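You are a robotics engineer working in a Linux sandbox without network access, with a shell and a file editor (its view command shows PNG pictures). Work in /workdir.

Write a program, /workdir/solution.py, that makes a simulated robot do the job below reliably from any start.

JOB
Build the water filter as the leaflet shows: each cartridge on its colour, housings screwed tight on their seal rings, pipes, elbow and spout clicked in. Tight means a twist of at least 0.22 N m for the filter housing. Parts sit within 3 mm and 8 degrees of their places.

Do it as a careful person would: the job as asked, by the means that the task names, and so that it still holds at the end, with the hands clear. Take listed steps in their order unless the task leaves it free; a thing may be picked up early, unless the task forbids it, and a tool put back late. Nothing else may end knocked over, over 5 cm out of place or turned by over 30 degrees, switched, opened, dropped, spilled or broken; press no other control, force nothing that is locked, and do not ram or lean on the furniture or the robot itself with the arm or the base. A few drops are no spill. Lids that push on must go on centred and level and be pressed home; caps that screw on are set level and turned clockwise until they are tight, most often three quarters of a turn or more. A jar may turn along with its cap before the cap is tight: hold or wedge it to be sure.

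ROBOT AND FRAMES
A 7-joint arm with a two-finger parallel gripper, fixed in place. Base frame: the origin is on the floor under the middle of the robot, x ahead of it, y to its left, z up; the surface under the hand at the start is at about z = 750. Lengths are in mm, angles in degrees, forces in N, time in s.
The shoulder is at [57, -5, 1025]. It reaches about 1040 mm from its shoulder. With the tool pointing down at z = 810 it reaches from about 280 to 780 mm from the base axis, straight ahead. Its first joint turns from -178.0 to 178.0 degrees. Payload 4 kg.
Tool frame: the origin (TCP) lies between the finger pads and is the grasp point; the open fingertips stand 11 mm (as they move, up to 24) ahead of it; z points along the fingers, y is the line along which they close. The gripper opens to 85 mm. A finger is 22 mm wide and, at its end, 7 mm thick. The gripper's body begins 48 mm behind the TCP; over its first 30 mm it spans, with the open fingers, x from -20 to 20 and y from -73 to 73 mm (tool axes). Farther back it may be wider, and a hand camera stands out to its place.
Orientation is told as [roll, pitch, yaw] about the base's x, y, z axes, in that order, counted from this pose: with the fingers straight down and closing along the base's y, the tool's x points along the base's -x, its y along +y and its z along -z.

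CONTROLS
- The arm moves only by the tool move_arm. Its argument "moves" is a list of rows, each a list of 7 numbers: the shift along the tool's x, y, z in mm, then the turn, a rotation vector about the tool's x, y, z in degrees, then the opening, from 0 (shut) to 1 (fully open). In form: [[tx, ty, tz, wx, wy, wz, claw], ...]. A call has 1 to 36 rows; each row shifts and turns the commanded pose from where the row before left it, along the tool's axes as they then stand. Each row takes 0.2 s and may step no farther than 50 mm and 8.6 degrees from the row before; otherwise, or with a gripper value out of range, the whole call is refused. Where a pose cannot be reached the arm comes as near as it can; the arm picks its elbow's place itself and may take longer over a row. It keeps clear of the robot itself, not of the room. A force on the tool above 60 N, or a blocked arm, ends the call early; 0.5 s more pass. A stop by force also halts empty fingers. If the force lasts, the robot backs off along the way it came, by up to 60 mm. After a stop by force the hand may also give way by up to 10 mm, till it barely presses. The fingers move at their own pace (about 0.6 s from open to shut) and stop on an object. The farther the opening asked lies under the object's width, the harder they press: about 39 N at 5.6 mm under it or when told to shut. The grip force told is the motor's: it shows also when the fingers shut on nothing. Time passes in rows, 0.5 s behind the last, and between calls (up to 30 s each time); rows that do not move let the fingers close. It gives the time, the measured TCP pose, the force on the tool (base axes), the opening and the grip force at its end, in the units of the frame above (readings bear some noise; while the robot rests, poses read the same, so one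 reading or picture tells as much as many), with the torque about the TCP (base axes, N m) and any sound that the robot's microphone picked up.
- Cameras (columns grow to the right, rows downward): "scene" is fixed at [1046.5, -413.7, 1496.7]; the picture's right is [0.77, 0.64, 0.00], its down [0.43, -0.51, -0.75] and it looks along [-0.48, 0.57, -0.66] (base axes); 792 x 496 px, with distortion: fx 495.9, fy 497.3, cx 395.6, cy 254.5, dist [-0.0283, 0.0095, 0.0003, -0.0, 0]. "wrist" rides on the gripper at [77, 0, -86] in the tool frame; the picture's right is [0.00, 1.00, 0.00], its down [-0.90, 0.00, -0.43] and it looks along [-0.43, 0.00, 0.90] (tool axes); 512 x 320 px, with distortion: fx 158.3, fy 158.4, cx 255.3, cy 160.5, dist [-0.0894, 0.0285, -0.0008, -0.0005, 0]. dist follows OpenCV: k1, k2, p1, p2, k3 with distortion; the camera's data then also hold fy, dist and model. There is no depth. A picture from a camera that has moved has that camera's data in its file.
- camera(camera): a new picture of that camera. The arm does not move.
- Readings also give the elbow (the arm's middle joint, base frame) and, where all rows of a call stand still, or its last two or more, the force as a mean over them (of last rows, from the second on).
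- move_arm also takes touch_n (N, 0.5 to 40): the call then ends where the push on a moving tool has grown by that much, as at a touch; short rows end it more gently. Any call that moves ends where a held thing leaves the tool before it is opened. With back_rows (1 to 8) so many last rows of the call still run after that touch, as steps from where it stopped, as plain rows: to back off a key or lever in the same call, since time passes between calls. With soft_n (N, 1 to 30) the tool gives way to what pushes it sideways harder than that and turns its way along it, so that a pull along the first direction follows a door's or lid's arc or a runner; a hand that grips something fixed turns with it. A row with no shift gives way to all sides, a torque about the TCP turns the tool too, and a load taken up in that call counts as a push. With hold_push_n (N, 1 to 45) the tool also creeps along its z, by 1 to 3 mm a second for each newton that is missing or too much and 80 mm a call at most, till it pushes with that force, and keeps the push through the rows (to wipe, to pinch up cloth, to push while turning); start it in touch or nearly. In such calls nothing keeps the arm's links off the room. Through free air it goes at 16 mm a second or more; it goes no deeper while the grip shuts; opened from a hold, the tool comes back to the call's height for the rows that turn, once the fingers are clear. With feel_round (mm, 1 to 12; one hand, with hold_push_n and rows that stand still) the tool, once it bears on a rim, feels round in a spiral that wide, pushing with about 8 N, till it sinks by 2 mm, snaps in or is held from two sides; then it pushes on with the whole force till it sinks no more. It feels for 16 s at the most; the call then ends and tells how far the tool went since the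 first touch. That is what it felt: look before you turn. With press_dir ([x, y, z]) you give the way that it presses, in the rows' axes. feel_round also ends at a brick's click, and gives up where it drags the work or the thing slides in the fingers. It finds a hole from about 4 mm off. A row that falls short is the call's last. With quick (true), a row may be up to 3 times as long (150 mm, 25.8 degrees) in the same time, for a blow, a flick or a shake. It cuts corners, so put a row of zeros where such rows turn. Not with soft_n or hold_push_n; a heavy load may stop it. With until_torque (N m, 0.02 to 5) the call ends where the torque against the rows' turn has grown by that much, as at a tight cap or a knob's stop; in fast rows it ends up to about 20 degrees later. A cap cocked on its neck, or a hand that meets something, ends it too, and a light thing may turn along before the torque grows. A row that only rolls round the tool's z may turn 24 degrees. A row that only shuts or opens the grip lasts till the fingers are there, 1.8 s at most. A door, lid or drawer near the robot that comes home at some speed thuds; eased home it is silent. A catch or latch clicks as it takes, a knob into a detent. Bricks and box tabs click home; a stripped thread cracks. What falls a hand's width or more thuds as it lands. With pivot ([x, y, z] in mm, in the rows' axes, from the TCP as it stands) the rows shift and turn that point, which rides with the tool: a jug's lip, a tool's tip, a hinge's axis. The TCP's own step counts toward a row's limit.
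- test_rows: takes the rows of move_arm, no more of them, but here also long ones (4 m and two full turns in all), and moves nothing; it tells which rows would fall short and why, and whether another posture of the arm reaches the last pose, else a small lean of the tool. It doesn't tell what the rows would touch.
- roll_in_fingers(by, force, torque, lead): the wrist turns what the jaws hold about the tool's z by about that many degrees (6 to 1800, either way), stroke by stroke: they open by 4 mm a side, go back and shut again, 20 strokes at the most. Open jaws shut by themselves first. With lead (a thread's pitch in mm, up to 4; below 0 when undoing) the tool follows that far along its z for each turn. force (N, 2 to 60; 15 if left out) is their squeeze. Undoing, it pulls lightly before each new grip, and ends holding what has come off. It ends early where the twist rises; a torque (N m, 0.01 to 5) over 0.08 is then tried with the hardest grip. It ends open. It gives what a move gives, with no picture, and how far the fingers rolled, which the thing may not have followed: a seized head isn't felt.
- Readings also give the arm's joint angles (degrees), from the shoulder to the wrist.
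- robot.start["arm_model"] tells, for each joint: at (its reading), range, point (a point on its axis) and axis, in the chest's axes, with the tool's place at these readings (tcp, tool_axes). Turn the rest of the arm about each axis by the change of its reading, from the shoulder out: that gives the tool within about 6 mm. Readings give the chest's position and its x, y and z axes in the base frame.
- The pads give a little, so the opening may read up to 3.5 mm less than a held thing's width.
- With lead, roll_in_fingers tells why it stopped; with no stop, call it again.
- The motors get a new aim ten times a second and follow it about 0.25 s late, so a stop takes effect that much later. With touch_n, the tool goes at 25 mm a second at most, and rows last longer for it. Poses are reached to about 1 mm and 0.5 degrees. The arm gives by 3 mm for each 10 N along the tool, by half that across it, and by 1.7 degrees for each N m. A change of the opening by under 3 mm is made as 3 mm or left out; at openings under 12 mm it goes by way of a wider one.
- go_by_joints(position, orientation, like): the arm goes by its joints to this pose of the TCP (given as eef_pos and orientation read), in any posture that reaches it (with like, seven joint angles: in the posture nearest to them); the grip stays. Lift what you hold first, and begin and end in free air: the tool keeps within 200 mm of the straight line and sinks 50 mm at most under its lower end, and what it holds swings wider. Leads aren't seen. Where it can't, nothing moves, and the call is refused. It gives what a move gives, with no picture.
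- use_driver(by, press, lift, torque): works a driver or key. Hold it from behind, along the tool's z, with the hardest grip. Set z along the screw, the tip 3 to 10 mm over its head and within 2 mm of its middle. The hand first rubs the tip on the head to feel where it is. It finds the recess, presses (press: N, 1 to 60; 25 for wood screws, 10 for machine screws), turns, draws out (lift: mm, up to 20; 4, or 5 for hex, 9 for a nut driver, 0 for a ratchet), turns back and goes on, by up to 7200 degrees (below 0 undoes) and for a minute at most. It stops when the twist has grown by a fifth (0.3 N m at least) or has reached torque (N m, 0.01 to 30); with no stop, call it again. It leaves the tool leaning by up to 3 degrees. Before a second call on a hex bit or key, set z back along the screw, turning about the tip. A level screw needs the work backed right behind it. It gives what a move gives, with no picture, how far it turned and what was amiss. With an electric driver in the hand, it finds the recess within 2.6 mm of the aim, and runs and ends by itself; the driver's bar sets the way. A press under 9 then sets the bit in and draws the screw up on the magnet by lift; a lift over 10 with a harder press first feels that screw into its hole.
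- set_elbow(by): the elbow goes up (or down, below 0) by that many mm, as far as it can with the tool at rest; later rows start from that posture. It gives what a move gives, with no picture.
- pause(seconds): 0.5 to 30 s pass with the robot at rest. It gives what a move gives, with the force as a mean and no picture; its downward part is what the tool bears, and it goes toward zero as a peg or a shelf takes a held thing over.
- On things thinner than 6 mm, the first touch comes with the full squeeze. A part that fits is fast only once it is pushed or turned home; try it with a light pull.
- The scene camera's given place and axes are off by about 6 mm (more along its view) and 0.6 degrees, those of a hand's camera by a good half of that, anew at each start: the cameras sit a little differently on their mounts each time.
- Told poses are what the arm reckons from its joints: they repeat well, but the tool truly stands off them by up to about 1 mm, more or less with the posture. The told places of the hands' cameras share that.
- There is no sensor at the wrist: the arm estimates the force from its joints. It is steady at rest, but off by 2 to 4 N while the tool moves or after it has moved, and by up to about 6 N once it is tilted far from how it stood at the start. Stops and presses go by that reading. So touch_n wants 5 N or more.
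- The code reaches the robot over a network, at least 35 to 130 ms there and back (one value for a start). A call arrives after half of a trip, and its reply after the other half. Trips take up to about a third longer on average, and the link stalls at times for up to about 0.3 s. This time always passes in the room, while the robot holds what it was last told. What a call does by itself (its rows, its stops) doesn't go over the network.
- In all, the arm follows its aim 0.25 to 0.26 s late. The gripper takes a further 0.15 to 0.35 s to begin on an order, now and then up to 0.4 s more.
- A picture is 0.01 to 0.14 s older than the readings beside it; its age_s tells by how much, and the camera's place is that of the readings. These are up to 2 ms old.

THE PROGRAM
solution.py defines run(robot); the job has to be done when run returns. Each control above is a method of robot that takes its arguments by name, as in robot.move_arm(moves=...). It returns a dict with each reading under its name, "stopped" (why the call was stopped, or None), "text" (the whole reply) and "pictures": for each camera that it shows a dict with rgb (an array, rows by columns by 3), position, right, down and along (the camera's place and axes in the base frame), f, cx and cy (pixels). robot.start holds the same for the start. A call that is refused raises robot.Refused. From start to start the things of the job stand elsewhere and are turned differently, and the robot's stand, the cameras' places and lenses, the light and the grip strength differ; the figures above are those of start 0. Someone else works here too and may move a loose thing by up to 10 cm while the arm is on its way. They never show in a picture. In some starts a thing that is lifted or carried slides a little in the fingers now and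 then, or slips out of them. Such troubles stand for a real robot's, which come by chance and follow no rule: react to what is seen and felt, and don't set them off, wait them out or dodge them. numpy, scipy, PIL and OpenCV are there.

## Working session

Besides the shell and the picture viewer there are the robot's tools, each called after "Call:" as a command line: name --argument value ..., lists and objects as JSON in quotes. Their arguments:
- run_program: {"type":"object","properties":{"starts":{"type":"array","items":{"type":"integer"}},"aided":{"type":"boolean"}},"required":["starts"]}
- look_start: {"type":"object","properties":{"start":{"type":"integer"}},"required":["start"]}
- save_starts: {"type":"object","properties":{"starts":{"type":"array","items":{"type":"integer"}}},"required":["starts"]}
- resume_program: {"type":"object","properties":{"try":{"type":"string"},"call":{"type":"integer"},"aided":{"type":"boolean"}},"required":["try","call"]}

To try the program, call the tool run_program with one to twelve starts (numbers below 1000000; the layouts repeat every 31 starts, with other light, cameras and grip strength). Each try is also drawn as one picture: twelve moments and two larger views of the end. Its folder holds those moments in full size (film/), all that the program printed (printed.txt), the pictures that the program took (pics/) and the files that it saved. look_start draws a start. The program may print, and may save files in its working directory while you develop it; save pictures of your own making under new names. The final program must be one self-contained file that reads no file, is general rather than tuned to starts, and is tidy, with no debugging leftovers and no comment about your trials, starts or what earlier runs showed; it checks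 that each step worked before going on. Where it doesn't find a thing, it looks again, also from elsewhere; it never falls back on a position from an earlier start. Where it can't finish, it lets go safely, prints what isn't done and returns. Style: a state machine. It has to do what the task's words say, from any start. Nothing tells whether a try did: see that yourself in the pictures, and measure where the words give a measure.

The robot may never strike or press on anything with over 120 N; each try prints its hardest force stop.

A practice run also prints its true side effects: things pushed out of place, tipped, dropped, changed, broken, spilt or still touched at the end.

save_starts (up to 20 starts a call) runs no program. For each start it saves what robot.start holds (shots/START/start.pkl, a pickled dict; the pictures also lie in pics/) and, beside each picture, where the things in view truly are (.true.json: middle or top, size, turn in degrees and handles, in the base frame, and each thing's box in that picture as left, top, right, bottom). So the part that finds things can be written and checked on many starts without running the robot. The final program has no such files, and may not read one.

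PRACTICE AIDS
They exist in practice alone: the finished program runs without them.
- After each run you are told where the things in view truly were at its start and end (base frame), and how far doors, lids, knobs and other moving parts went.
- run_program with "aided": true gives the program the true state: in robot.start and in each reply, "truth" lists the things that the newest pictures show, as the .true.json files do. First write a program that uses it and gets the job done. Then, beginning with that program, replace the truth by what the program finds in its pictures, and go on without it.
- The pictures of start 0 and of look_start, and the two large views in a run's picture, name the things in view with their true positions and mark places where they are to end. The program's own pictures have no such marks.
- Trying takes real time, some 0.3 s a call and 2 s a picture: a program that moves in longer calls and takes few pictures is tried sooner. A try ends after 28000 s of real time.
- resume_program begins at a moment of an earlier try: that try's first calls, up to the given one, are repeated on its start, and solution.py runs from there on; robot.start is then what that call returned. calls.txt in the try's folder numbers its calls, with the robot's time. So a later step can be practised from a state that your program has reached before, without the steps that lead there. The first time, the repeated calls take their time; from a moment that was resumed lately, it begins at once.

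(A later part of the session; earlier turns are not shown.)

View /workdir/dev/z.png

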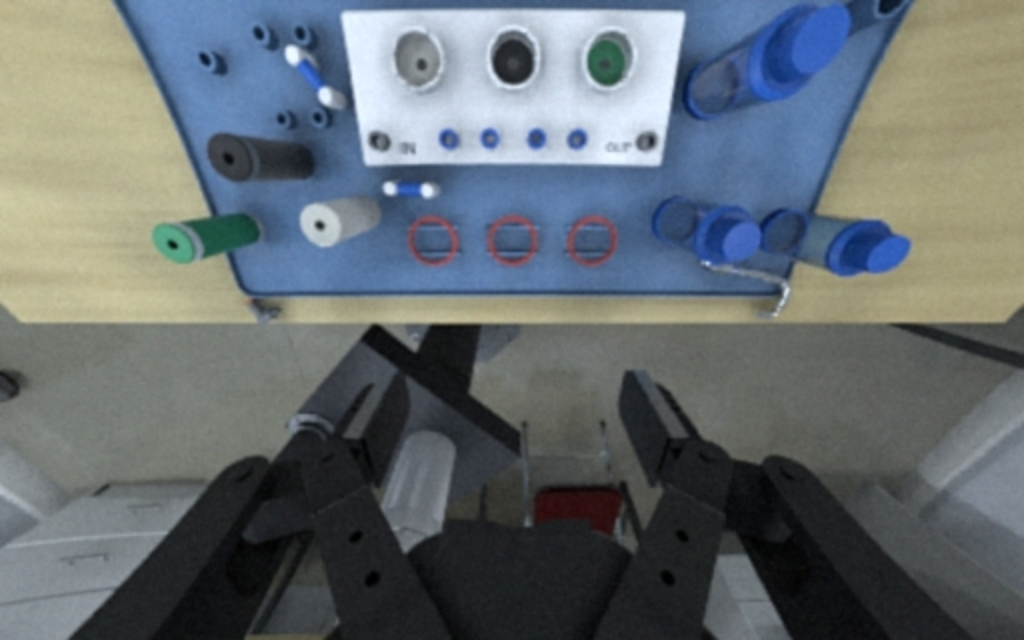

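```bash
cd /workdir; ls src dev; wc -l src/*; cat dev/mk.sh; cat src/a_head.py src/b_shape.py
```

```text
dev:
cal18.pkl
cal29.pkl
cam.py
e1.py
e2.py
e3.py
geo.pkl
geo2.py
geo3.py
geo4.py
geo_base.py
geo_parts.py
geolib.py
lib.py
m0.png
m12.png
m18.png
m24.png
m30.png
m6.png
mk.sh
mont.py
short.py
show.py
survey.py
t.py
truth.py
tsearch.py
x2.py
x_head.py
z.png

src:
a_head.py
b_shape.py
c_parts.py
d_view.py
d_w_search.py
e_hand.py
f_arm.py
   91 src/a_head.py
  111 src/b_shape.py
   41 src/c_parts.py
  217 src/d_view.py
  100 src/d_w_search.py
   58 src/e_hand.py
  187 src/f_arm.py
  805 total
#!/bin/bash
cd /workdir; cat src/[a-z]_*.py dev/x2.py "$@" > solution.py; python3 -m py_compile solution.py
"""Build the three-stage water filter of the leaflet.

The hand camera finds every part by its colours and its shape, and measures it again in the fingers.
A state machine takes the parts in the leaflet's order: pipes, elbow, seal rings, cartridges, housings, spout.
Lengths are in mm, angles in degrees, forces in N. A pose is a 4 x 4 matrix in the robot's base frame.
"""
from collections import namedtuple
from copy import copy
from dataclasses import dataclass, field
from enum import Enum, auto

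import cv2
import numpy as np
from scipy.optimize import least_squares
from scipy.spatial import KDTree
from scipy.spatial.transform import Rotation

cv2.setNumThreads(1)

# ---------------------------------------------------------------------------------------------- poses

X, Y, Z = np.eye(3)


def unit(v):
    v = np.asarray(v, float)
    return v / np.maximum(np.linalg.norm(v, axis=-1, keepdims=True), 1e-9)


def pose(rotation=np.eye(3), position=(0, 0, 0)):
    out = np.eye(4)
    out[:3, :3], out[:3, 3] = rotation, position
    return out


def shift(x, y=None, z=None):
    return pose(position=x if y is None else (x, y, z))


def turn(axis, angle):
    return pose(Rotation.from_rotvec(unit(axis) * angle, degrees=True).as_matrix())


def twist(six):
    """The pose given by a shift and a rotation vector."""
    return pose(cv2.Rodrigues(np.radians(six[3:6]))[0], six[:3])


def untwist(T):
    return np.r_[T[:3, 3], Rotation.from_matrix(T[:3, :3]).as_rotvec(degrees=True)]


def inverse(T):
    return pose(T[:3, :3].T, -T[:3, :3].T @ T[:3, 3])


def apply(T, points):
    return np.asarray(points, float) @ T[:3, :3].T + T[:3, 3]


def about(point, T):
    """The motion T, carried out about a point instead of the origin."""
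    return shift(point) @ T @ shift(-np.asarray(point, float))


def angle_between(a, b):
    return float(np.degrees(np.arccos(np.clip(unit(a) @ unit(b), -1, 1))))


def aligning(a, b):
    """The smallest turn that takes direction a to direction b."""
    axis = np.cross(a, b)
    return turn(axis if np.linalg.norm(axis) > 1e-9 else np.cross(a, [0.6, 0.48, 0.64]), angle_between(a, b))


def bearing(v):
    return float(np.degrees(np.arctan2(v[1], v[0])))


def heading(angle):
    return np.array([np.cos(np.radians(angle)), np.sin(np.radians(angle)), 0.0])


def wrap(angle):
    return (angle + 180) % 360 - 180


def ramp(value, zero, one):
    return np.clip((value - zero) / (one - zero), 0, 1)


# ---------------------------------------------------------------------------------------------- shapes

WHITE, PALE, GREY, BLACK, CHROME, BLUE, GREEN, RED, SLATE, GROUND, SHADE, CLEAR = range(12)
NOTHING = -1

Rod = namedtuple('Rod', 'start end radius colour bore', defaults=[0.0])


def post(low, high, radius, colour, bore=0.0, at=(0, 0)):
    return Rod((*at, low), (*at, high), radius, colour, bore)


class Shape:
    """A solid made of coloured rods and tubes; blocks are points on further convex pieces, which only take up room."""

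    def __init__(self, rods, blocks=(), backdrop=NOTHING):
        self.rods, self.backdrop = rods, backdrop
        self.start = np.array([rod.start for rod in rods], float)
        span = np.array([rod.end for rod in rods], float) - self.start
        self.length, self.axis = np.linalg.norm(span, axis=1), unit(span)
        self.radius, self.colour, self.bore = (np.array(column) for column in list(zip(*rods))[2:])
        self.pieces = [self.mantle(i, 4.0) for i in range(len(rods))] + list(blocks)
        self.skin = np.vstack(self.pieces)
        self.middle = (self.skin.min(0) + self.skin.max(0)) / 2
        self.reach = np.linalg.norm(self.skin - self.middle, axis=1).max()

    def circle(self, index, radius, spacing):
        """Radial directions round a rod, about `spacing` apart at that radius."""
        axis = self.axis[index]
        u = unit(np.cross(axis, X if abs(axis[0]) < 0.9 else Y))
        angles = np.linspace(0, 2 * np.pi, 4 * max(2, round(np.pi * radius / spacing / 2)), endpoint=False)
        return np.outer(np.cos(angles), u) + np.outer(np.sin(angles), np.cross(axis, u))

    def mantle(self, index, spacing):
        """Points on a rod's surface."""
        rod = self.rods[index]
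        line = np.linspace(rod.start, rod.end, 2 + int(self.length[index] / spacing / 1.5))
        return (line[:, None] + rod.radius * self.circle(index, rod.radius, spacing)).reshape(-1, 3)

    def distance(self, points):
        """The distance of points from the solid; negative inside."""
        offset = np.asarray(points)[:, None] - self.start
        along = np.einsum('nmk,mk->nm', offset, self.axis)
        radial = np.sqrt(np.maximum(np.einsum('nmk,nmk->nm', offset, offset) - along ** 2, 0))
        across = np.maximum(radial - self.radius, np.where(self.bore > 0, self.bore - radial, -np.inf))
        beyond = np.maximum(-along, along - self.length)
        outside = np.hypot(np.maximum(across, 0), np.maximum(beyond, 0))
        return (outside + np.minimum(np.maximum(across, beyond), 0)).min(1)

    def cast(self, eye, rays):
        """How far unit rays from the eye go until they hit, and the colour that they hit."""
        offset = eye - self.start
        height = np.einsum('mk,mk->m', offset, self.axis)
        offset = offset - height[:, None] * self.axis
        climb = rays @ self.axis.T
        climb = np.where(np.abs(climb) < 1e-6, 1e-6, climb)
        ends = -height / climb, (self.length - height) / climb
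        square = np.maximum(1 - climb ** 2, 1e-9)
        nearest = -(rays @ offset.T) / square
        miss = np.einsum('mk,mk->m', offset, offset) - nearest ** 2 * square

        def crossing(radius):
            half = np.sqrt(np.maximum(radius ** 2 - miss, 0) / square)
            return nearest - half, nearest + half

        (near, far), (bore_near, bore_far) = crossing(self.radius), crossing(self.bore)
        enter, leave = np.maximum(near, np.minimum(*ends)), np.minimum(far, np.maximum(*ends))
        hollow = (self.bore > 0) & (enter > bore_near) & (enter < bore_far)
        enter = np.where(hollow, bore_far, enter)
        enter = np.where((enter < leave) & (enter > 0), enter, np.inf)
        rows, first = np.arange(len(rays)), enter.argmin(1)
        depth = enter[rows, first]
        colour = np.where(hollow[rows, first], SHADE, self.colour[first])
        return depth, np.where(np.isfinite(depth), colour, self.backdrop)

    def contours(self, eye, spacing):
        """Points on the rods' rims and flanks as seen from the eye, with tangents and the rods' colours."""
        points, tangents, colours = [], [], []

        def add(new, tangent, colour):
            points.append(new)
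            tangents.append(np.broadcast_to(tangent, new.shape))
            colours.append(np.full(len(new), colour))

        for i, rod in enumerate(self.rods):
            start, axis, length = self.start[i], self.axis[i], self.length[i]
            for radius in (rod.radius, rod.bore) if rod.bore else (rod.radius,):
                ring = self.circle(i, radius, spacing)
                for along in (0, length):
                    add(start + along * axis + radius * ring, np.cross(axis, ring), rod.colour)
            toward = (eye - start) - axis * ((eye - start) @ axis)
            cosine = rod.radius / max(np.linalg.norm(toward), 1e-6)
            if cosine < 1:
                count = max(1, round(length * np.linalg.norm(toward) / np.linalg.norm(eye - start) / spacing))
                line = start + np.outer((np.arange(count) + 0.5) / count * length, axis)
                for side in (-1, 1):
                    out = unit(toward) * cosine + side * np.cross(axis, unit(toward)) * np.sqrt(1 - cosine ** 2)
                    add(line + rod.radius * out, axis, rod.colour)
        return np.vstack(points), np.vstack(tangents), np.concatenate(colours)


def lattice(xs, ys, zs):
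    return np.stack(np.meshgrid(xs, ys, zs, indexing='ij'), -1).reshape(-1, 3).astype(float)


def outline(half_x, half_y, z, spacing):
    """Points round a level rectangle."""
    xs, ys = (np.linspace(-half, half, 2 + int(2 * half / spacing)) for half in (half_x, half_y))
    return np.vstack([lattice(xs, [-half_y, half_y], [z]), lattice([-half_x, half_x], ys[1:-1], [z])])
```

```bash
cd /workdir; cat src/c_parts.py src/d_view.py src/d_w_search.py
```

```text
# ---------------------------------------------------------------------------------------------- the kit

TABLE_Z, TRAY_Z = 749.7, 754.7

# The base's frame lies under its middle, with x from IN to OUT and the sockets on the -y side.
DECK, SOCKET_TOP, NECK_TOP = 36.0, 50.0, 53.0
BASE_HALF = np.array([155.0, 64.0])
PIPE_SEATS, INLET, OUTLET = ((-42.5, -42), (42.5, -42)), (-132, -42), (132, -42)
NECKS = ((-85, 22), (0, 22), (85, 22))
STEM, STEM_RADIUS = 11.0, 4.0

PORTS = ([post(DECK, SOCKET_TOP, 8.6, BLUE, 4.6, (x + dx, y)) for x, y in PIPE_SEATS for dx in (-20, 20)]
         + [post(DECK, SOCKET_TOP, 8.5, GREY, 4.9, at) for at in (INLET, OUTLET)]
         + [post(DECK, NECK_TOP, 23.5, WHITE, 20.1, at) for at in NECKS])
BASE = Shape(PORTS + [post(DECK, DECK + 0.1, port.bore, SHADE, at=port.start[:2]) for port in PORTS], backdrop=WHITE,
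             blocks=[np.vstack([lattice(np.linspace(-155, 155, 45), np.linspace(-64, 64, 19), [DECK])]
                               + [outline(*BASE_HALF, z, 7) for z in (0, 9, 18, 27)])])

# The tray's frame lies on its floor, with the rails for the rings on the -y side.
TRAY_HALF = np.array([370.0, 160.0])
TRAY = Shape([post(0, 11, 8.5, SLATE, 4.8, at) for at in ((-245, 115), (-205, 115), (-245, 45), (-205, 45), (-305, 95))]
             + [post(0, 36, 13.5, SLATE, 10.5, (315, 125))]
             + [Rod((x - 31, y, 7), (x + 31, y, 7), 2, SLATE) for x in (-95, 0, 95) for y in (-104, -72)]
             + [Rod((-368, y, 4), (368, y, 4), 3, SLATE) for y in (-158, 158)]
             + [Rod((x, -158, 4), (x, 158, 4), 3, SLATE) for x in (-368, 368)])

# Each part's frame lies at its lowest point, with z up as it is mounted.
PIPE = Shape([rod for x in (-20, 20) for rod in (post(0, STEM, STEM_RADIUS, PALE, at=(x, 0)),
                                                post(STEM, 34, 7.9, PALE, at=(x, 0)), post(34, 37, 6.6, PALE, at=(x, 0)))]
             + [Rod((-13, 0, 29.2), (13, 0, 29.2), 6.2, BLUE)])
ELBOW = Shape([post(0, STEM, STEM_RADIUS, GREY), post(STEM, 34, 7.9, GREY), post(34, 37, 6.6, GREY),
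               Rod((0, 0, 29), (-25.5, 0, 29), 7, GREY), Rod((-25.5, 0, 29), (-29, 0, 29), 7.9, RED)])
HOOK = [(0, 25 * np.cos(a) - 25, 113 + 25 * np.sin(a)) for a in np.linspace(0, np.pi, 9)] + [(0, -50, 105)]
SPOUT = Shape([post(0, STEM, STEM_RADIUS, CHROME), post(STEM, 38, 9, CHROME), post(38, 113, 5, CHROME)]
              + [Rod(start, end, 5, CHROME) for start, end in zip(HOOK, HOOK[1:])])
RING = Shape([post(0.4, 4.6, 29, RED, 24.3)])
SEDIMENT, CARBON, MINERAL = (Shape([post(0, 99, 19.3, colour, 4.6)]) for colour in (PALE, BLACK, GREEN))
HOUSING = Shape([post(0, 8, 27.6, BLUE, 24.5), post(8, 99.5, 26.8, CLEAR, 24.5), post(99.5, 103.5, 27.4, BLUE),
                 post(103.5, 127, 16.9, BLUE)])


# ---------------------------------------------------------------------------------------------- pictures

TRAY_TINT, WOOD_TINT = np.array([-0.215, 0.215, -0.60]), np.array([0.095, -0.30, -0.32])


def tints(rgb):
    """Per pixel: log red/green, log blue/green and log brightness."""
    logs = np.log(cv2.GaussianBlur(rgb.astype(np.float32), (0, 0), 0.6) + 4)
    return np.dstack([logs[..., 0] - logs[..., 1], logs[..., 2] - logs[..., 1], logs.mean(2)])


def white_point(tint):
    """The tint that white has in a picture, judged by the tray and the table; None if neither shows."""
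    pixels = tint[::2, ::2].reshape(-1, 3)
    pixels = pixels[pixels[:, 2] > 3.6]
    guesses, counts = [], []
    for known in (TRAY_TINT, WOOD_TINT):
        guess, near = known + [-0.04, 0.03, 0], []
        for width in (0.14, 0.1, 0.07, 0.05):
            near = pixels[np.linalg.norm(pixels[:, :2] - guess[:2], axis=1) < width]
            if len(near):
                guess = np.median(near, axis=0)
        if len(near) > 600:
            guesses.append(guess - known)
            counts.append(np.sqrt(len(near)))
    return np.average(guesses, axis=0, weights=counts) if guesses else None


class View:
    """A picture with its camera model and, per pixel, how well it matches each colour."""

    def __init__(self, picture, white=None):
        self.told = pose(np.array([picture['right'], picture['down'], picture['along']]).T, picture['position'])
        self.told[:3, :3] = Rotation.from_matrix(self.told[:3, :3]).as_matrix()
        self.pose = self.told
        self.focus = np.array([picture['f'], picture.get('fy', picture['f'])])
        self.centre = np.array([picture['cx'], picture['cy']])
        self.lens = np.array(picture.get('dist', np.zeros(5)), float)
        self.rgb = np.array(picture['rgb'], np.uint8)
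        self.free = np.ones(self.rgb.shape[:2], np.uint8)
        tint = tints(self.rgb)
        self.white = white_point(tint)
        if self.white is None:
            self.white = np.array([-0.04, 0.03, 5.0]) if white is None else white
        elif white is not None:
            self.white = np.r_[white[:2], (white[2] + self.white[2]) / 2]
        red, blue, light = np.moveaxis(tint - self.white.astype(np.float32), 2, 0)
        hue = np.hypot(red, blue + 0.02)
        neutral = ramp(hue, 0.22, 0.12)
        slate = ramp(np.hypot(red - TRAY_TINT[0], blue - TRAY_TINT[1]), 0.14, 0.08)
        wood = ramp(np.hypot(red - WOOD_TINT[0], blue - WOOD_TINT[1]), 0.14, 0.08)
        self.match = {
            WHITE: neutral * ramp(light, -0.85, -0.45),
            PALE: neutral * ramp(light, -1.4, -1.0),
            GREY: neutral * ramp(light, -1.6, -1.3) * ramp(light, -0.15, -0.45),
            BLACK: ramp(hue, 0.27, 0.17) * ramp(light, -0.8, -1.05),
            CHROME: np.maximum(ramp(hue, 0.24, 0.12) * ramp(light, -1.2, -0.7), ramp(light, -0.12, 0.1) * (1 - wood)),
            BLUE: ramp(blue, 0.28, 0.42),
            GREEN: ramp(red, -0.12, -0.28) * ramp(blue, 0.08, -0.08),
            RED: ramp(red, 0.14, 0.32),
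            SLATE: slate,
            GROUND: np.maximum(slate, wood),
            SHADE: ramp(light, -0.1, -1.2),
        }

    def project(self, points, camera=None):
        """The pixels of points; those that the lens cannot show land far outside the picture."""
        camera = self.pose if camera is None else camera
        local = (points - camera[:3, 3]) @ camera[:3, :3]
        depth = np.maximum(local[..., 2], 1e-3)
        x, y = np.clip(local[..., 0] / depth, -3, 3), np.clip(local[..., 1] / depth, -3, 3)
        k1, k2, p1, p2, k3 = self.lens
        rr = x * x + y * y
        capped = np.minimum(rr, 3.6)
        scale = 1 + capped * (k1 + capped * (k2 + capped * k3))
        return np.stack([x * scale + 2 * p1 * x * y + p2 * (rr + 2 * x * x),
                         y * scale + 2 * p2 * x * y + p1 * (rr + 2 * y * y)], -1) * self.focus + self.centre

    def rays(self, pixels):
        matrix = np.array([[self.focus[0], 0, self.centre[0]], [0, self.focus[1], self.centre[1]], [0, 0, 1]])
        flat = cv2.undistortPointsIter(np.reshape(pixels, (-1, 1, 2)).astype(float), matrix, self.lens, None, None,
                                       (cv2.TERM_CRITERIA_COUNT, 12, 0))[:, 0]
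        return unit(np.c_[flat, np.ones(len(flat))]) @ self.pose[:3, :3].T

    @staticmethod
    def sample(image, pixels):
        """An image's values at an array (rows, columns, 2) of pixels; zero outside it."""
        return cv2.remap(image, pixels.astype(np.float32), None, cv2.INTER_LINEAR)

    def shows(self, pixels):
        return self.sample(self.free, pixels) > 0

    def without(self, pieces):
        """The same view with the pixels left out that convex pieces (arrays of points) cover."""
        view = copy(self)
        view.free = self.free.copy()
        for points in pieces:
            points = points[(points - self.pose[:3, 3]) @ self.pose[:3, 2] > 5]
            if len(points):
                outline = cv2.convexHull(np.int32(self.project(points) * 8))
                cv2.fillConvexPoly(view.free, outline, 0, shift=3)
                cv2.polylines(view.free, [outline], True, 0, 2, shift=3)
        return view


# ---------------------------------------------------------------------------------------------- fitting

Edges = namedtuple('Edges', 'view points pixels normals weights colours sought')
Fit = namedtuple('Fit', 'pose support count spread')


def visible_contours(view, shape, T):
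    """Points where the shape's colour should end in a view: places, pixels, outward normals and colours."""
    eye = apply(inverse(T), view.pose[:3, 3])
    pixel_size = np.linalg.norm(eye - shape.middle) / view.focus[0]
    points, tangents, colours = shape.contours(eye, max(2.0 * pixel_size, shape.reach / 40))
    depth = np.linalg.norm(points - eye, axis=1)
    aside = unit(np.cross(tangents, points - eye)) * (depth / view.focus[0])[:, None]
    probes = [shape.cast(eye, unit(points + step * aside - eye))[1] for step in (-1.5, -0.4, 0.4, 1.5)]
    keep = (probes[0] == probes[1]) & (probes[2] == probes[3]) & (probes[1] != probes[2])
    keep &= shape.cast(eye, unit(points - eye))[0] > depth - 3
    flip = probes[2] == colours
    keep &= (flip | (probes[1] == colours)) & (colours < SHADE)
    beyond = np.where(flip, probes[1], probes[2])[keep]
    aside = np.where(flip[:, None], -aside, aside)[keep]
    points, tangents, colours = points[keep], tangents[keep], colours[keep]
    world = apply(T, points)
    pixels = view.project(world)
    along = unit(view.project(apply(T, points + 0.1 * tangents)) - pixels)
    normals = along[:, ::-1] * [1, -1]
    normals *= np.sign(((view.project(apply(T, points + aside)) - pixels) * normals).sum(1))[:, None]
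    keep = np.ones(len(points), bool)
    if len(points):
        keep = view.shows(pixels[:, None] + normals[:, None] * [[-2], [2]]).all(1)
    return points[keep], pixels[keep], normals[keep], colours[keep], beyond[keep]


def find_edges(view, shape, T, reach):
    """Search across the shape's expected contours, up to `reach` pixels, for the true ones."""
    points, pixels, normals, colours, beyond = visible_contours(view, shape, T)
    if not len(points):
        return Edges(view, points, pixels, normals, np.zeros(0), colours, colours)
    steps = np.arange(-2 * reach - 6, 2 * reach + 7) / 2
    lines = pixels[:, None] + steps[None, :, None] * normals[:, None]
    along = normals[:, None, ::-1] * [1, -1]
    image = view.rgb.astype(np.float32) / np.exp(view.white[2])
    if CHROME in shape.colour:
        image *= (0.55 / (image.mean(2, keepdims=True) + 0.02)) ** 1.0  # highlights would outshine the true edges
    profile = sum(view.sample(image, lines + side * along) for side in (-0.8, 0, 0.8)) / 3
    change = np.zeros_like(profile)
    change[:, 1:-1] = profile[:, 2:] - profile[:, :-2]
    grey = change.mean(2, keepdims=True)
    slope = np.sqrt(grey[..., 0] ** 2 + 4 * ((change - grey) ** 2).sum(2))
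    inside = np.zeros(lines.shape[:2], np.float32)
    for colour in np.unique(colours):
        inside[colours == colour] = view.sample(view.match[colour], lines[colours == colour])
    if (beyond == SHADE).any():
        inside[beyond == SHADE] = 1 - view.sample(view.match[SHADE], lines[beyond == SHADE])
    drop = cv2.filter2D(inside, -1, np.array([[1, 1, 1, 1, 0, 0, 0, -1, -1, -1, -1]], np.float32) / 4)
    score = np.sqrt(slope) * np.maximum(drop, 0) * view.shows(lines) * (np.abs(steps) <= reach)
    best = (score * np.exp(-0.5 * (steps / reach) ** 2)).argmax(1)
    rows = np.arange(len(points))
    best = np.clip(best, 3, len(steps) - 4)
    strength = score[rows, best]
    best += slope[rows[:, None], best[:, None] + np.arange(-2, 3)].argmax(1) - 2
    before, peak, after = (slope[rows, best + k] for k in (-1, 0, 1))
    offset = steps[best] + 0.25 * np.clip((before - after) / np.minimum(before - 2 * peak + after, -1e-6), -1, 1)
    weights = ramp(strength, 0.02, 0.15)
    seen = weights > 0
    found = pixels + offset[:, None] * normals
    return Edges(view, points[seen], found[seen], normals[seen], weights[seen], colours[seen], colours)


def edge_errors(edges, T, camera=None):
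    return ((edges.view.project(apply(T, edges.points), camera) - edges.pixels) * edges.normals).sum(1)


def softened(errors, scale):
    """Errors whose squares grow only slowly beyond `scale`, so that false edges count little."""
    return np.sign(errors) * scale * np.sqrt(np.log1p((errors / scale) ** 2))


def fit_pose(shape, guess, views, slack, reaches=(6, 5, 4, 3, 2, 2), frame=np.eye(4), starts=None):
    """Fit a shape to its edges in the views.

    slack tells how far the pose is expected to differ from the guess: shifts along and turns about the axes of
    `frame`, about the shape's middle.
    """
    frame = pose(frame[:3, :3], apply(guess, shape.middle))
    relative, slack = inverse(frame) @ guess, np.r_[slack, 0.15]
    state = np.zeros(7) if starts is None else np.r_[untwist(inverse(frame) @ starts @ inverse(relative)), 0]
    found, spread = [], slack[:6]

    def errors(state):
        T = frame @ twist(state) @ relative
        return np.concatenate([edge_errors(edges, T) + state[6] for edges in found])

    for reach in reaches:
        found = [find_edges(view, shape, frame @ twist(state) @ relative, reach) for view in views]
        weights = np.concatenate([edges.weights for edges in found])
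        if len(weights) < 6:
            return Fit(guess, 0.0, 0, slack[:6])
        for _ in range(3):
            now = errors(state)
            slopes = np.array([(errors(state + step) - now) / 0.05 for step in 0.05 * np.eye(7)]).T
            trust = weights / (1 + (now / (0.25 * reach)) ** 2) / 0.6 ** 2
            stiffness = (slopes.T * trust) @ slopes + np.diag(slack ** -2.0)
            state = state - np.linalg.solve(stiffness, (slopes.T * trust) @ now + state / slack ** 2)
        spread = np.sqrt(np.diag(np.linalg.inv(stiffness)))[:6]
    agreeing = np.bincount(np.concatenate([edges.colours for edges in found]),
                           np.sqrt(weights) * (np.abs(errors(state)) < 1.0), CLEAR)
    sought = np.bincount(np.concatenate([edges.sought for edges in found]), minlength=CLEAR)
    overall = agreeing.sum() / sought.sum()
    weakest = ((agreeing + 3 * overall) / (sought + 3)).min()
    return Fit(frame @ twist(state) @ relative, float(np.sqrt(overall * weakest)), int(agreeing.sum()), spread)


# ---------------------------------------------------------------------------------------------- searching

Marks = namedtuple('Marks', 'points colour wanted')
Guess = namedtuple('Guess', 'score pose')


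class Evidence:
    """How well the views agree that a colour is at the places of a level grid, at any height."""

    LEVEL, COARSE, BORDER = 6.0, 4, 0

    def __init__(self, views, centre, half, step=3.0):
        self.views, self.step = views, step
        self.cells = int(np.ceil(2 * half / step / self.COARSE))
        self.size = self.cells * self.COARSE
        self.corner = np.asarray(centre)[:2] - step * (self.size - 1) / 2
        self.known = {}

    def layer(self, colour, level):
        if (colour, level) not in self.known:
            ticks = (np.arange(self.cells) * self.COARSE + (self.COARSE - 1) / 2) * self.step
            points = lattice(ticks + self.corner[0], ticks + self.corner[1], [level * self.LEVEL]).reshape(self.cells, -1, 3)
            total, weight = np.zeros((2, self.size, self.size), np.float32)
            for view in self.views:
                nearness = (300 / np.linalg.norm(points - view.pose[:3, 3], axis=2)) ** 4
                fine = cv2.resize(np.dstack([view.project(points), nearness]).astype(np.float32), (self.size, self.size))
                trust = fine[..., 2] * view.shows(fine[..., :2])
                total += trust * view.sample(view.match[colour], fine[..., :2])
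                weight += trust
            self.known[colour, level] = total / np.maximum(weight, 1e-6)
        return self.known[colour, level]

    def scores(self, pattern, yaw):
        """How well a pattern of marks, turned by yaw, fits with its origin at each place of the grid."""
        score = np.ones((self.size, self.size), np.float32)
        for marks in pattern:
            total = np.zeros_like(score)
            points = apply(turn(Z, yaw), marks.points) / [self.step, self.step, self.LEVEL]
            for i, j, level in np.rint(points).astype(int):
                to, source = (tuple(slice(max(0, k), max(0, self.size + min(0, k))) for k in (sign * i, sign * j)) for sign in (-1, 1))
                total[to] += self.layer(marks.colour, level)[source]
            score *= total / len(points) if marks.wanted else 1 - total / len(points)
        return score

    def search(self, pattern, yaws, count=1, apart=20.0):
        """The best guesses, some way apart, for the pattern's pose."""
        best, best_yaw = np.zeros((2, self.size, self.size), np.float32)
        for yaw in yaws:
            score = self.scores(pattern, yaw)
            best_yaw[score > best] = yaw
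            best = np.maximum(best, score)
        guesses = []
        for _ in range(count):
            i, j = np.unravel_index(best.argmax(), best.shape)
            place = shift(*(self.corner + self.step * np.array([i, j])), 0) @ turn(Z, best_yaw[i, j])
            guesses.append(Guess(float(best[i, j]), place))
            cv2.circle(best, (int(j), int(i)), int(apart / self.step), 0, -1)
        return guesses


def thinned(points, count):
    """A few of the points, spread out evenly."""
    chosen, gap = [], np.linalg.norm(points - points.mean(0), axis=1)
    for _ in range(min(count, len(points))):
        chosen.append(points[gap.argmax()])
        gap = np.minimum(gap, np.linalg.norm(points - chosen[-1], axis=1)) if len(chosen) > 1 else np.linalg.norm(points - chosen[0], axis=1)
    return np.array(chosen)


def pattern_of(shape, rest):
    """Marks for a shape that rests in a pose: its colours within it, and its main colour absent round it."""
    cores = {}
    for i, rod in enumerate(shape.rods):
        line = np.linspace(rod.start, rod.end, 3 + 2 * int(shape.length[i] / 8))[1:-1]
        if rod.bore:
            middle = (rod.radius + rod.bore) / 2
            line = (line[:, None] + middle * shape.circle(i, middle, 10)).reshape(-1, 3)
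        if rod.colour != CLEAR and not (rod.bore and CLEAR in shape.colour):
            cores.setdefault(rod.colour, []).append(apply(rest, line))
    pattern = [Marks(thinned(np.vstack(lines), 20), colour, True) for colour, lines in cores.items()]
    main = max(pattern, key=lambda marks: len(marks.points))
    ticks = np.arange(-shape.reach - 15, shape.reach + 15, 2.0)
    plane = lattice(ticks, ticks, [np.median(main.points[:, 2])])
    gap = KDTree(apply(rest, shape.skin)[:, :2]).query(plane[:, :2])[0]
    outside = shape.distance(apply(inverse(rest), plane)) > 0
    return pattern + [Marks(thinned(plane[(gap > 8) & (gap < 11) & outside], 20), GROUND, True)]


def resting(shape, orientation, floor):
    """The shape's pose when it rests in an orientation on a floor, with its middle over the origin."""
    lowest = apply(orientation, shape.skin)[:, 2].min()
    return shift(*-apply(orientation, shape.middle)[:2], floor - lowest) @ orientation


def best_views(views, point, count):
    """The nearest views that show a point."""
    showing = [view for view in views if view.shows(view.project(np.array([[point]]))).all()]
    return sorted(showing, key=lambda view: np.linalg.norm(view.pose[:3, 3] - point))[:count]
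```

```bash
cd /workdir; cat src/e_hand.py src/f_arm.py
```

```text
# ---------------------------------------------------------------------------------------------- the hand

FULL_WIDTH = 85.0


def fingertip(width):
    """How far the fingertips stand ahead of the TCP: the fingers swing forward as they close."""
    return 11 + 0.95 * (np.sqrt(57.15 ** 2 - (width / 2 - 4.9) ** 2) - 43.04)


def finger_boxes(width):
    """Boxes (lowest corner, highest corner) round both fingers in the tool frame; the pads come first."""
    half, tip = width / 2, fingertip(width)
    boxes = []
    for x, inner, outer, back, front in (
            (11, half, half + 7.5, tip - 20, tip),
            (11, half, half + 12, tip - 38, tip - 20),
            (14, half + 2, half + 22, tip - 46, tip - 34),
            (20, half + 2, half + 32, tip - 60, tip - 42),
            (20, min(half + 2, 0.5 * half + 6), max(half + 32, 58 + 0.3 * half), -95, tip - 60)):
        boxes += [((-x, inner, back), (x, outer, front)), ((-x, -outer, back), (x, -inner, front))]
    return np.array(boxes)


BODY_BOXES = np.array([
    ((-22, -38, -100), (22, 38, -60)),       # palm
    ((-40, -42, -150), (40, 42, -96)),       # gripper housing
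    ((-47, -47, -340), (47, 47, -140)),      # wrist
    ((60, -22, -122), (100, 22, -78)),       # hand camera
    ((30, -15, -140), (80, 15, -102)),       # its bracket
    ((30, -48, -200), (90, 48, -143)),       # sensor head on the wrist
    ((-60, -26, -140), (-30, 26, -88)),      # block opposite the camera
], float)


def box_corners(boxes):
    picks = np.array([[i, j, k] for i in (0, 1) for j in (0, 1) for k in (0, 1)])
    return boxes[:, picks, np.arange(3)]


def box_distance(boxes, points):
    """The distance from each box to the nearest of the points; negative if one is inside."""
    if not len(points):
        return np.full(len(boxes), np.inf)
    gap = np.maximum(boxes[:, None, 0] - points, points - boxes[:, None, 1])
    return (np.linalg.norm(np.maximum(gap, 0), axis=2) + np.minimum(gap.max(2), 0)).min(1)


def mask_hand(view, tool, width):
    """Mark the pixels that the hand covers."""
    view.free[:] = 1
    for corners in box_corners(np.vstack([finger_boxes(width), BODY_BOXES[:1]])):
        points = np.vstack([(corners[:, None] * (1 - k) + corners * k).reshape(-1, 3) for k in (0, 0.25, 0.5)])
        outline = cv2.convexHull(np.int32(view.project(apply(tool, points)) * 8))
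        cv2.fillConvexPoly(view.free, outline, 0, shift=3)
    view.free = cv2.erode(view.free, np.ones((3, 3), np.uint8))


# ---------------------------------------------------------------------------------------------- the arm

POINTING_DOWN = np.diag([-1.0, 1.0, -1.0])
ROWS_PER_CALL = 36
SWIVELS = np.array([0, 15, -15, 30, -30, 45, -45, 60, -60])


class Trouble(Exception):
    """A step did not go as planned; the state machine decides what to do next."""


def spin(axis, angles):
    """Rotation matrices about one coordinate axis."""
    angles = np.radians(np.atleast_1d(angles))
    i, j = (axis + 1) % 3, (axis + 2) % 3
    out = np.zeros((len(angles), 3, 3))
    out[:, axis, axis] = 1
    out[:, i, i] = out[:, j, j] = np.cos(angles)
    out[:, j, i], out[:, i, j] = np.sin(angles), -np.sin(angles)
    return out


class Kinematics:
    """The arm as a ball-jointed shoulder, an elbow and a ball-jointed wrist; good to about 2 degrees."""

    def __init__(self, start):
        model = start['arm_model']
        points = np.array(model['point'])
        self.shoulder = np.array(start['chest position']) + [*points[0, :2], points[1, 2]]
        self.upper, self.fore, self.hand = np.linalg.norm(np.diff([*points[1::2], model['tcp']], axis=0), axis=1)
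        self.low, self.high = np.array(model['range']).T
        self.span = self.upper + self.fore - 8

    def stretch(self, T):
        """How far the wrist is from the shoulder."""
        return np.linalg.norm(T[..., :3, 3] - self.hand * T[..., :3, 2] - self.shoulder, axis=-1)

    def postures(self, T):
        """Joint angles for a pose, one row for each swivel of the elbow; and which rows are within range."""
        distance = self.stretch(T)
        if not 250 < distance < self.span:
            return np.zeros((len(SWIVELS), 7)), np.zeros(len(SWIVELS), bool)
        wrist = T[:3, 3] - self.hand * T[:3, 2] - self.shoulder
        line = wrist / distance
        up = unit(Z - line * line[2])
        along = (self.upper ** 2 - self.fore ** 2 + distance ** 2) / (2 * distance)
        swivel = np.radians(SWIVELS)[:, None]
        elbow = along * line + np.sqrt(self.upper ** 2 - along ** 2) * (np.cos(swivel) * up + np.sin(swivel) * np.cross(line, up))
        frame, joints = np.tile(np.eye(3), (len(SWIVELS), 1, 1)), []
        for link, sense in ((elbow / self.upper, 1), ((wrist - elbow) / self.fore, -1), (T[:3, 2] + 0 * elbow, -1)):
            local = np.einsum('nji,nj->ni', frame, link)
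            swing, bend = np.degrees(np.arctan2(local[:, 1], local[:, 0])), np.degrees(np.arccos(np.clip(local[:, 2], -1, 1)))
            joints += [sense * swing, bend]
            frame = frame @ spin(2, swing) @ spin(1, bend)
        local = T[:3, 0] @ frame
        joints = np.c_[np.transpose(joints), wrap(180 - np.degrees(np.arctan2(local[:, 1], local[:, 0])))]
        margin = np.array([10, 4, 25, 4, 25, 4, 10])
        return joints, ((joints > self.low + margin) & (joints < self.high - margin)).all(1) & (joints[:, 5] > 15)

    def solve(self, *poses):
        """Joint angles for poses that follow each other without the wrist turning over; None if there are none."""
        solved = [self.postures(T) for T in poses]
        joints, good = np.array([s[0] for s in solved]), np.array([s[1] for s in solved]).all(0)
        good &= (np.abs(np.diff(joints, axis=0)) < 120).all((0, 2))
        return joints[:, good.argmax()] if good.any() else None

    def forward(self, joints):
        """The tool's poses for rows of joint angles."""
        q = np.atleast_2d(joints).T
        upper = spin(2, q[0]) @ spin(1, q[1])
        fore = upper @ spin(2, -q[2]) @ spin(1, q[3])
        out = np.tile(np.eye(4), (q.shape[1], 1, 1))
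        out[:, :3, :3] = fore @ spin(2, -q[4]) @ spin(1, q[5]) @ spin(2, 180 - q[6])
        out[:, :3, 3] = self.shoulder + self.upper * upper[..., 2] + self.fore * fore[..., 2] + self.hand * out[:, :3, 2]
        return out


def straight(start, end, step=45.0, angle=8.0):
    """Evenly spaced poses after `start` up to `end`."""
    change = untwist(inverse(start) @ end)
    count = int(max(1, np.ceil(np.linalg.norm(change[:3]) / step), np.ceil(np.linalg.norm(change[3:]) / angle)))
    return [start @ twist(change * k / count) for k in range(1, count + 1)]


class Arm:
    """Moves the tool through poses and keeps the latest readings."""

    def __init__(self, robot):
        self.robot = robot
        self.kinematics = Kinematics(robot.start)
        self.sounds = ''
        self.read(robot.start)
        self.aim, self.opening = self.tool, FULL_WIDTH

    def read(self, reply):
        self.reply = reply
        rotation = Rotation.from_euler('xyz', reply['orientation'], degrees=True).as_matrix()
        self.tool = pose(rotation @ POINTING_DOWN, reply['eef_pos'])
        self.joints = np.array(reply['joint angles'], float)
        self.force = np.array(reply.get('mean force', reply['wrist_force']), float)
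        self.torque = np.array(reply['wrist_torque'], float)
        self.width, self.squeeze = reply['grip_width'], reply['gripper_force']
        self.stopped = reply['stopped']
        self.sounds += ' '.join(str(value) for name, value in reply.items() if 'sound' in name or 'heard' in name)

    def follow(self, poses, rest=0, **options):
        """Pass through the poses; tells whether the arm came to the last one without being stopped."""
        poses = list(poses) or [self.aim]
        poses += poses[-1:] * rest
        for first in range(0, len(poses), ROWS_PER_CALL):
            chunk = poses[first:first + ROWS_PER_CALL]
            rows = [[*untwist(inverse(a) @ b).tolist(), self.opening / FULL_WIDTH] for a, b in zip([self.aim, *chunk], chunk)]
            self.read(self.robot.move_arm(moves=rows, **options))
            self.aim = chunk[-1]
            miss = untwist(inverse(self.aim) @ self.tool)
            if self.stopped or np.linalg.norm(miss[:3]) > 15 or np.linalg.norm(miss[3:]) > 5:
                self.aim = self.tool
                return False
        return True

    def move(self, target, step=45.0, rest=0, **options):
        return self.follow(straight(self.aim, target, step), rest, **options)

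    def set_opening(self, width):
        self.opening = float(np.clip(width, 0, FULL_WIDTH))
        self.follow([])

    def pause(self, seconds=0.5):
        self.read(self.robot.pause(seconds=seconds))

    def go_by_joints(self, target, joints):
        angles = Rotation.from_matrix(target[:3, :3] @ POINTING_DOWN).as_euler('xyz', degrees=True)
        try:
            self.read(self.robot.go_by_joints(position=target[:3, 3].tolist(), orientation=angles.tolist(), like=joints.tolist()))
        except self.robot.Refused:
            return False
        self.aim = self.tool
        return not self.stopped


class Eye:
    """The hand camera, with the correction of its mount."""

    def __init__(self, arm):
        self.arm = arm
        self.white = None
        self.told_mount = inverse(arm.tool) @ View(arm.robot.start['pictures']['wrist']).told
        self.correction = np.eye(4)

    @property
    def mount(self):
        return self.told_mount @ self.correction

    def look(self):
        view = View(self.arm.robot.camera(camera='wrist')['pictures']['wrist'], self.white)
        view.width = self.arm.width
        self.place(view)
        return view

    def place(self, view):
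        view.pose, view.tool = view.told @ self.correction, view.told @ inverse(self.told_mount)
        mask_hand(view, view.tool, view.width)

    def calibrate(self, views, base):
        """Find the mount's correction and the base's pose together, from views of the base from several sides."""
        slack = np.r_[20, 20, 0.4, 0.1, 0.1, 5, 5, 5, 8, 0.6, 0.6, 0.6, np.tile([0.3] * 3 + [0.04] * 3, len(views))]
        state = np.zeros(len(slack))

        def cameras(state):
            return [view.told @ twist(state[6:12]) @ twist(own) for view, own in zip(views, state[12:].reshape(-1, 6))]

        for reach in (9, 7, 5, 4, 3, 2, 2):
            for view, camera in zip(views, cameras(state)):
                view.pose = camera
            found = [find_edges(view, BASE, base @ twist(state), reach) for view in views]

            def errors(state):
                return np.concatenate([softened(edge_errors(edges, base @ twist(state), camera), reach / 4) * np.sqrt(edges.weights) * 2
                                       for edges, camera in zip(found, cameras(state))] + [state / slack])

            state = least_squares(errors, state, max_nfev=5, x_scale=slack).x; self.st=state
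        self.correction = twist(state[6:12])
        for view in views:
            self.place(view)
        return base @ twist(state)
```

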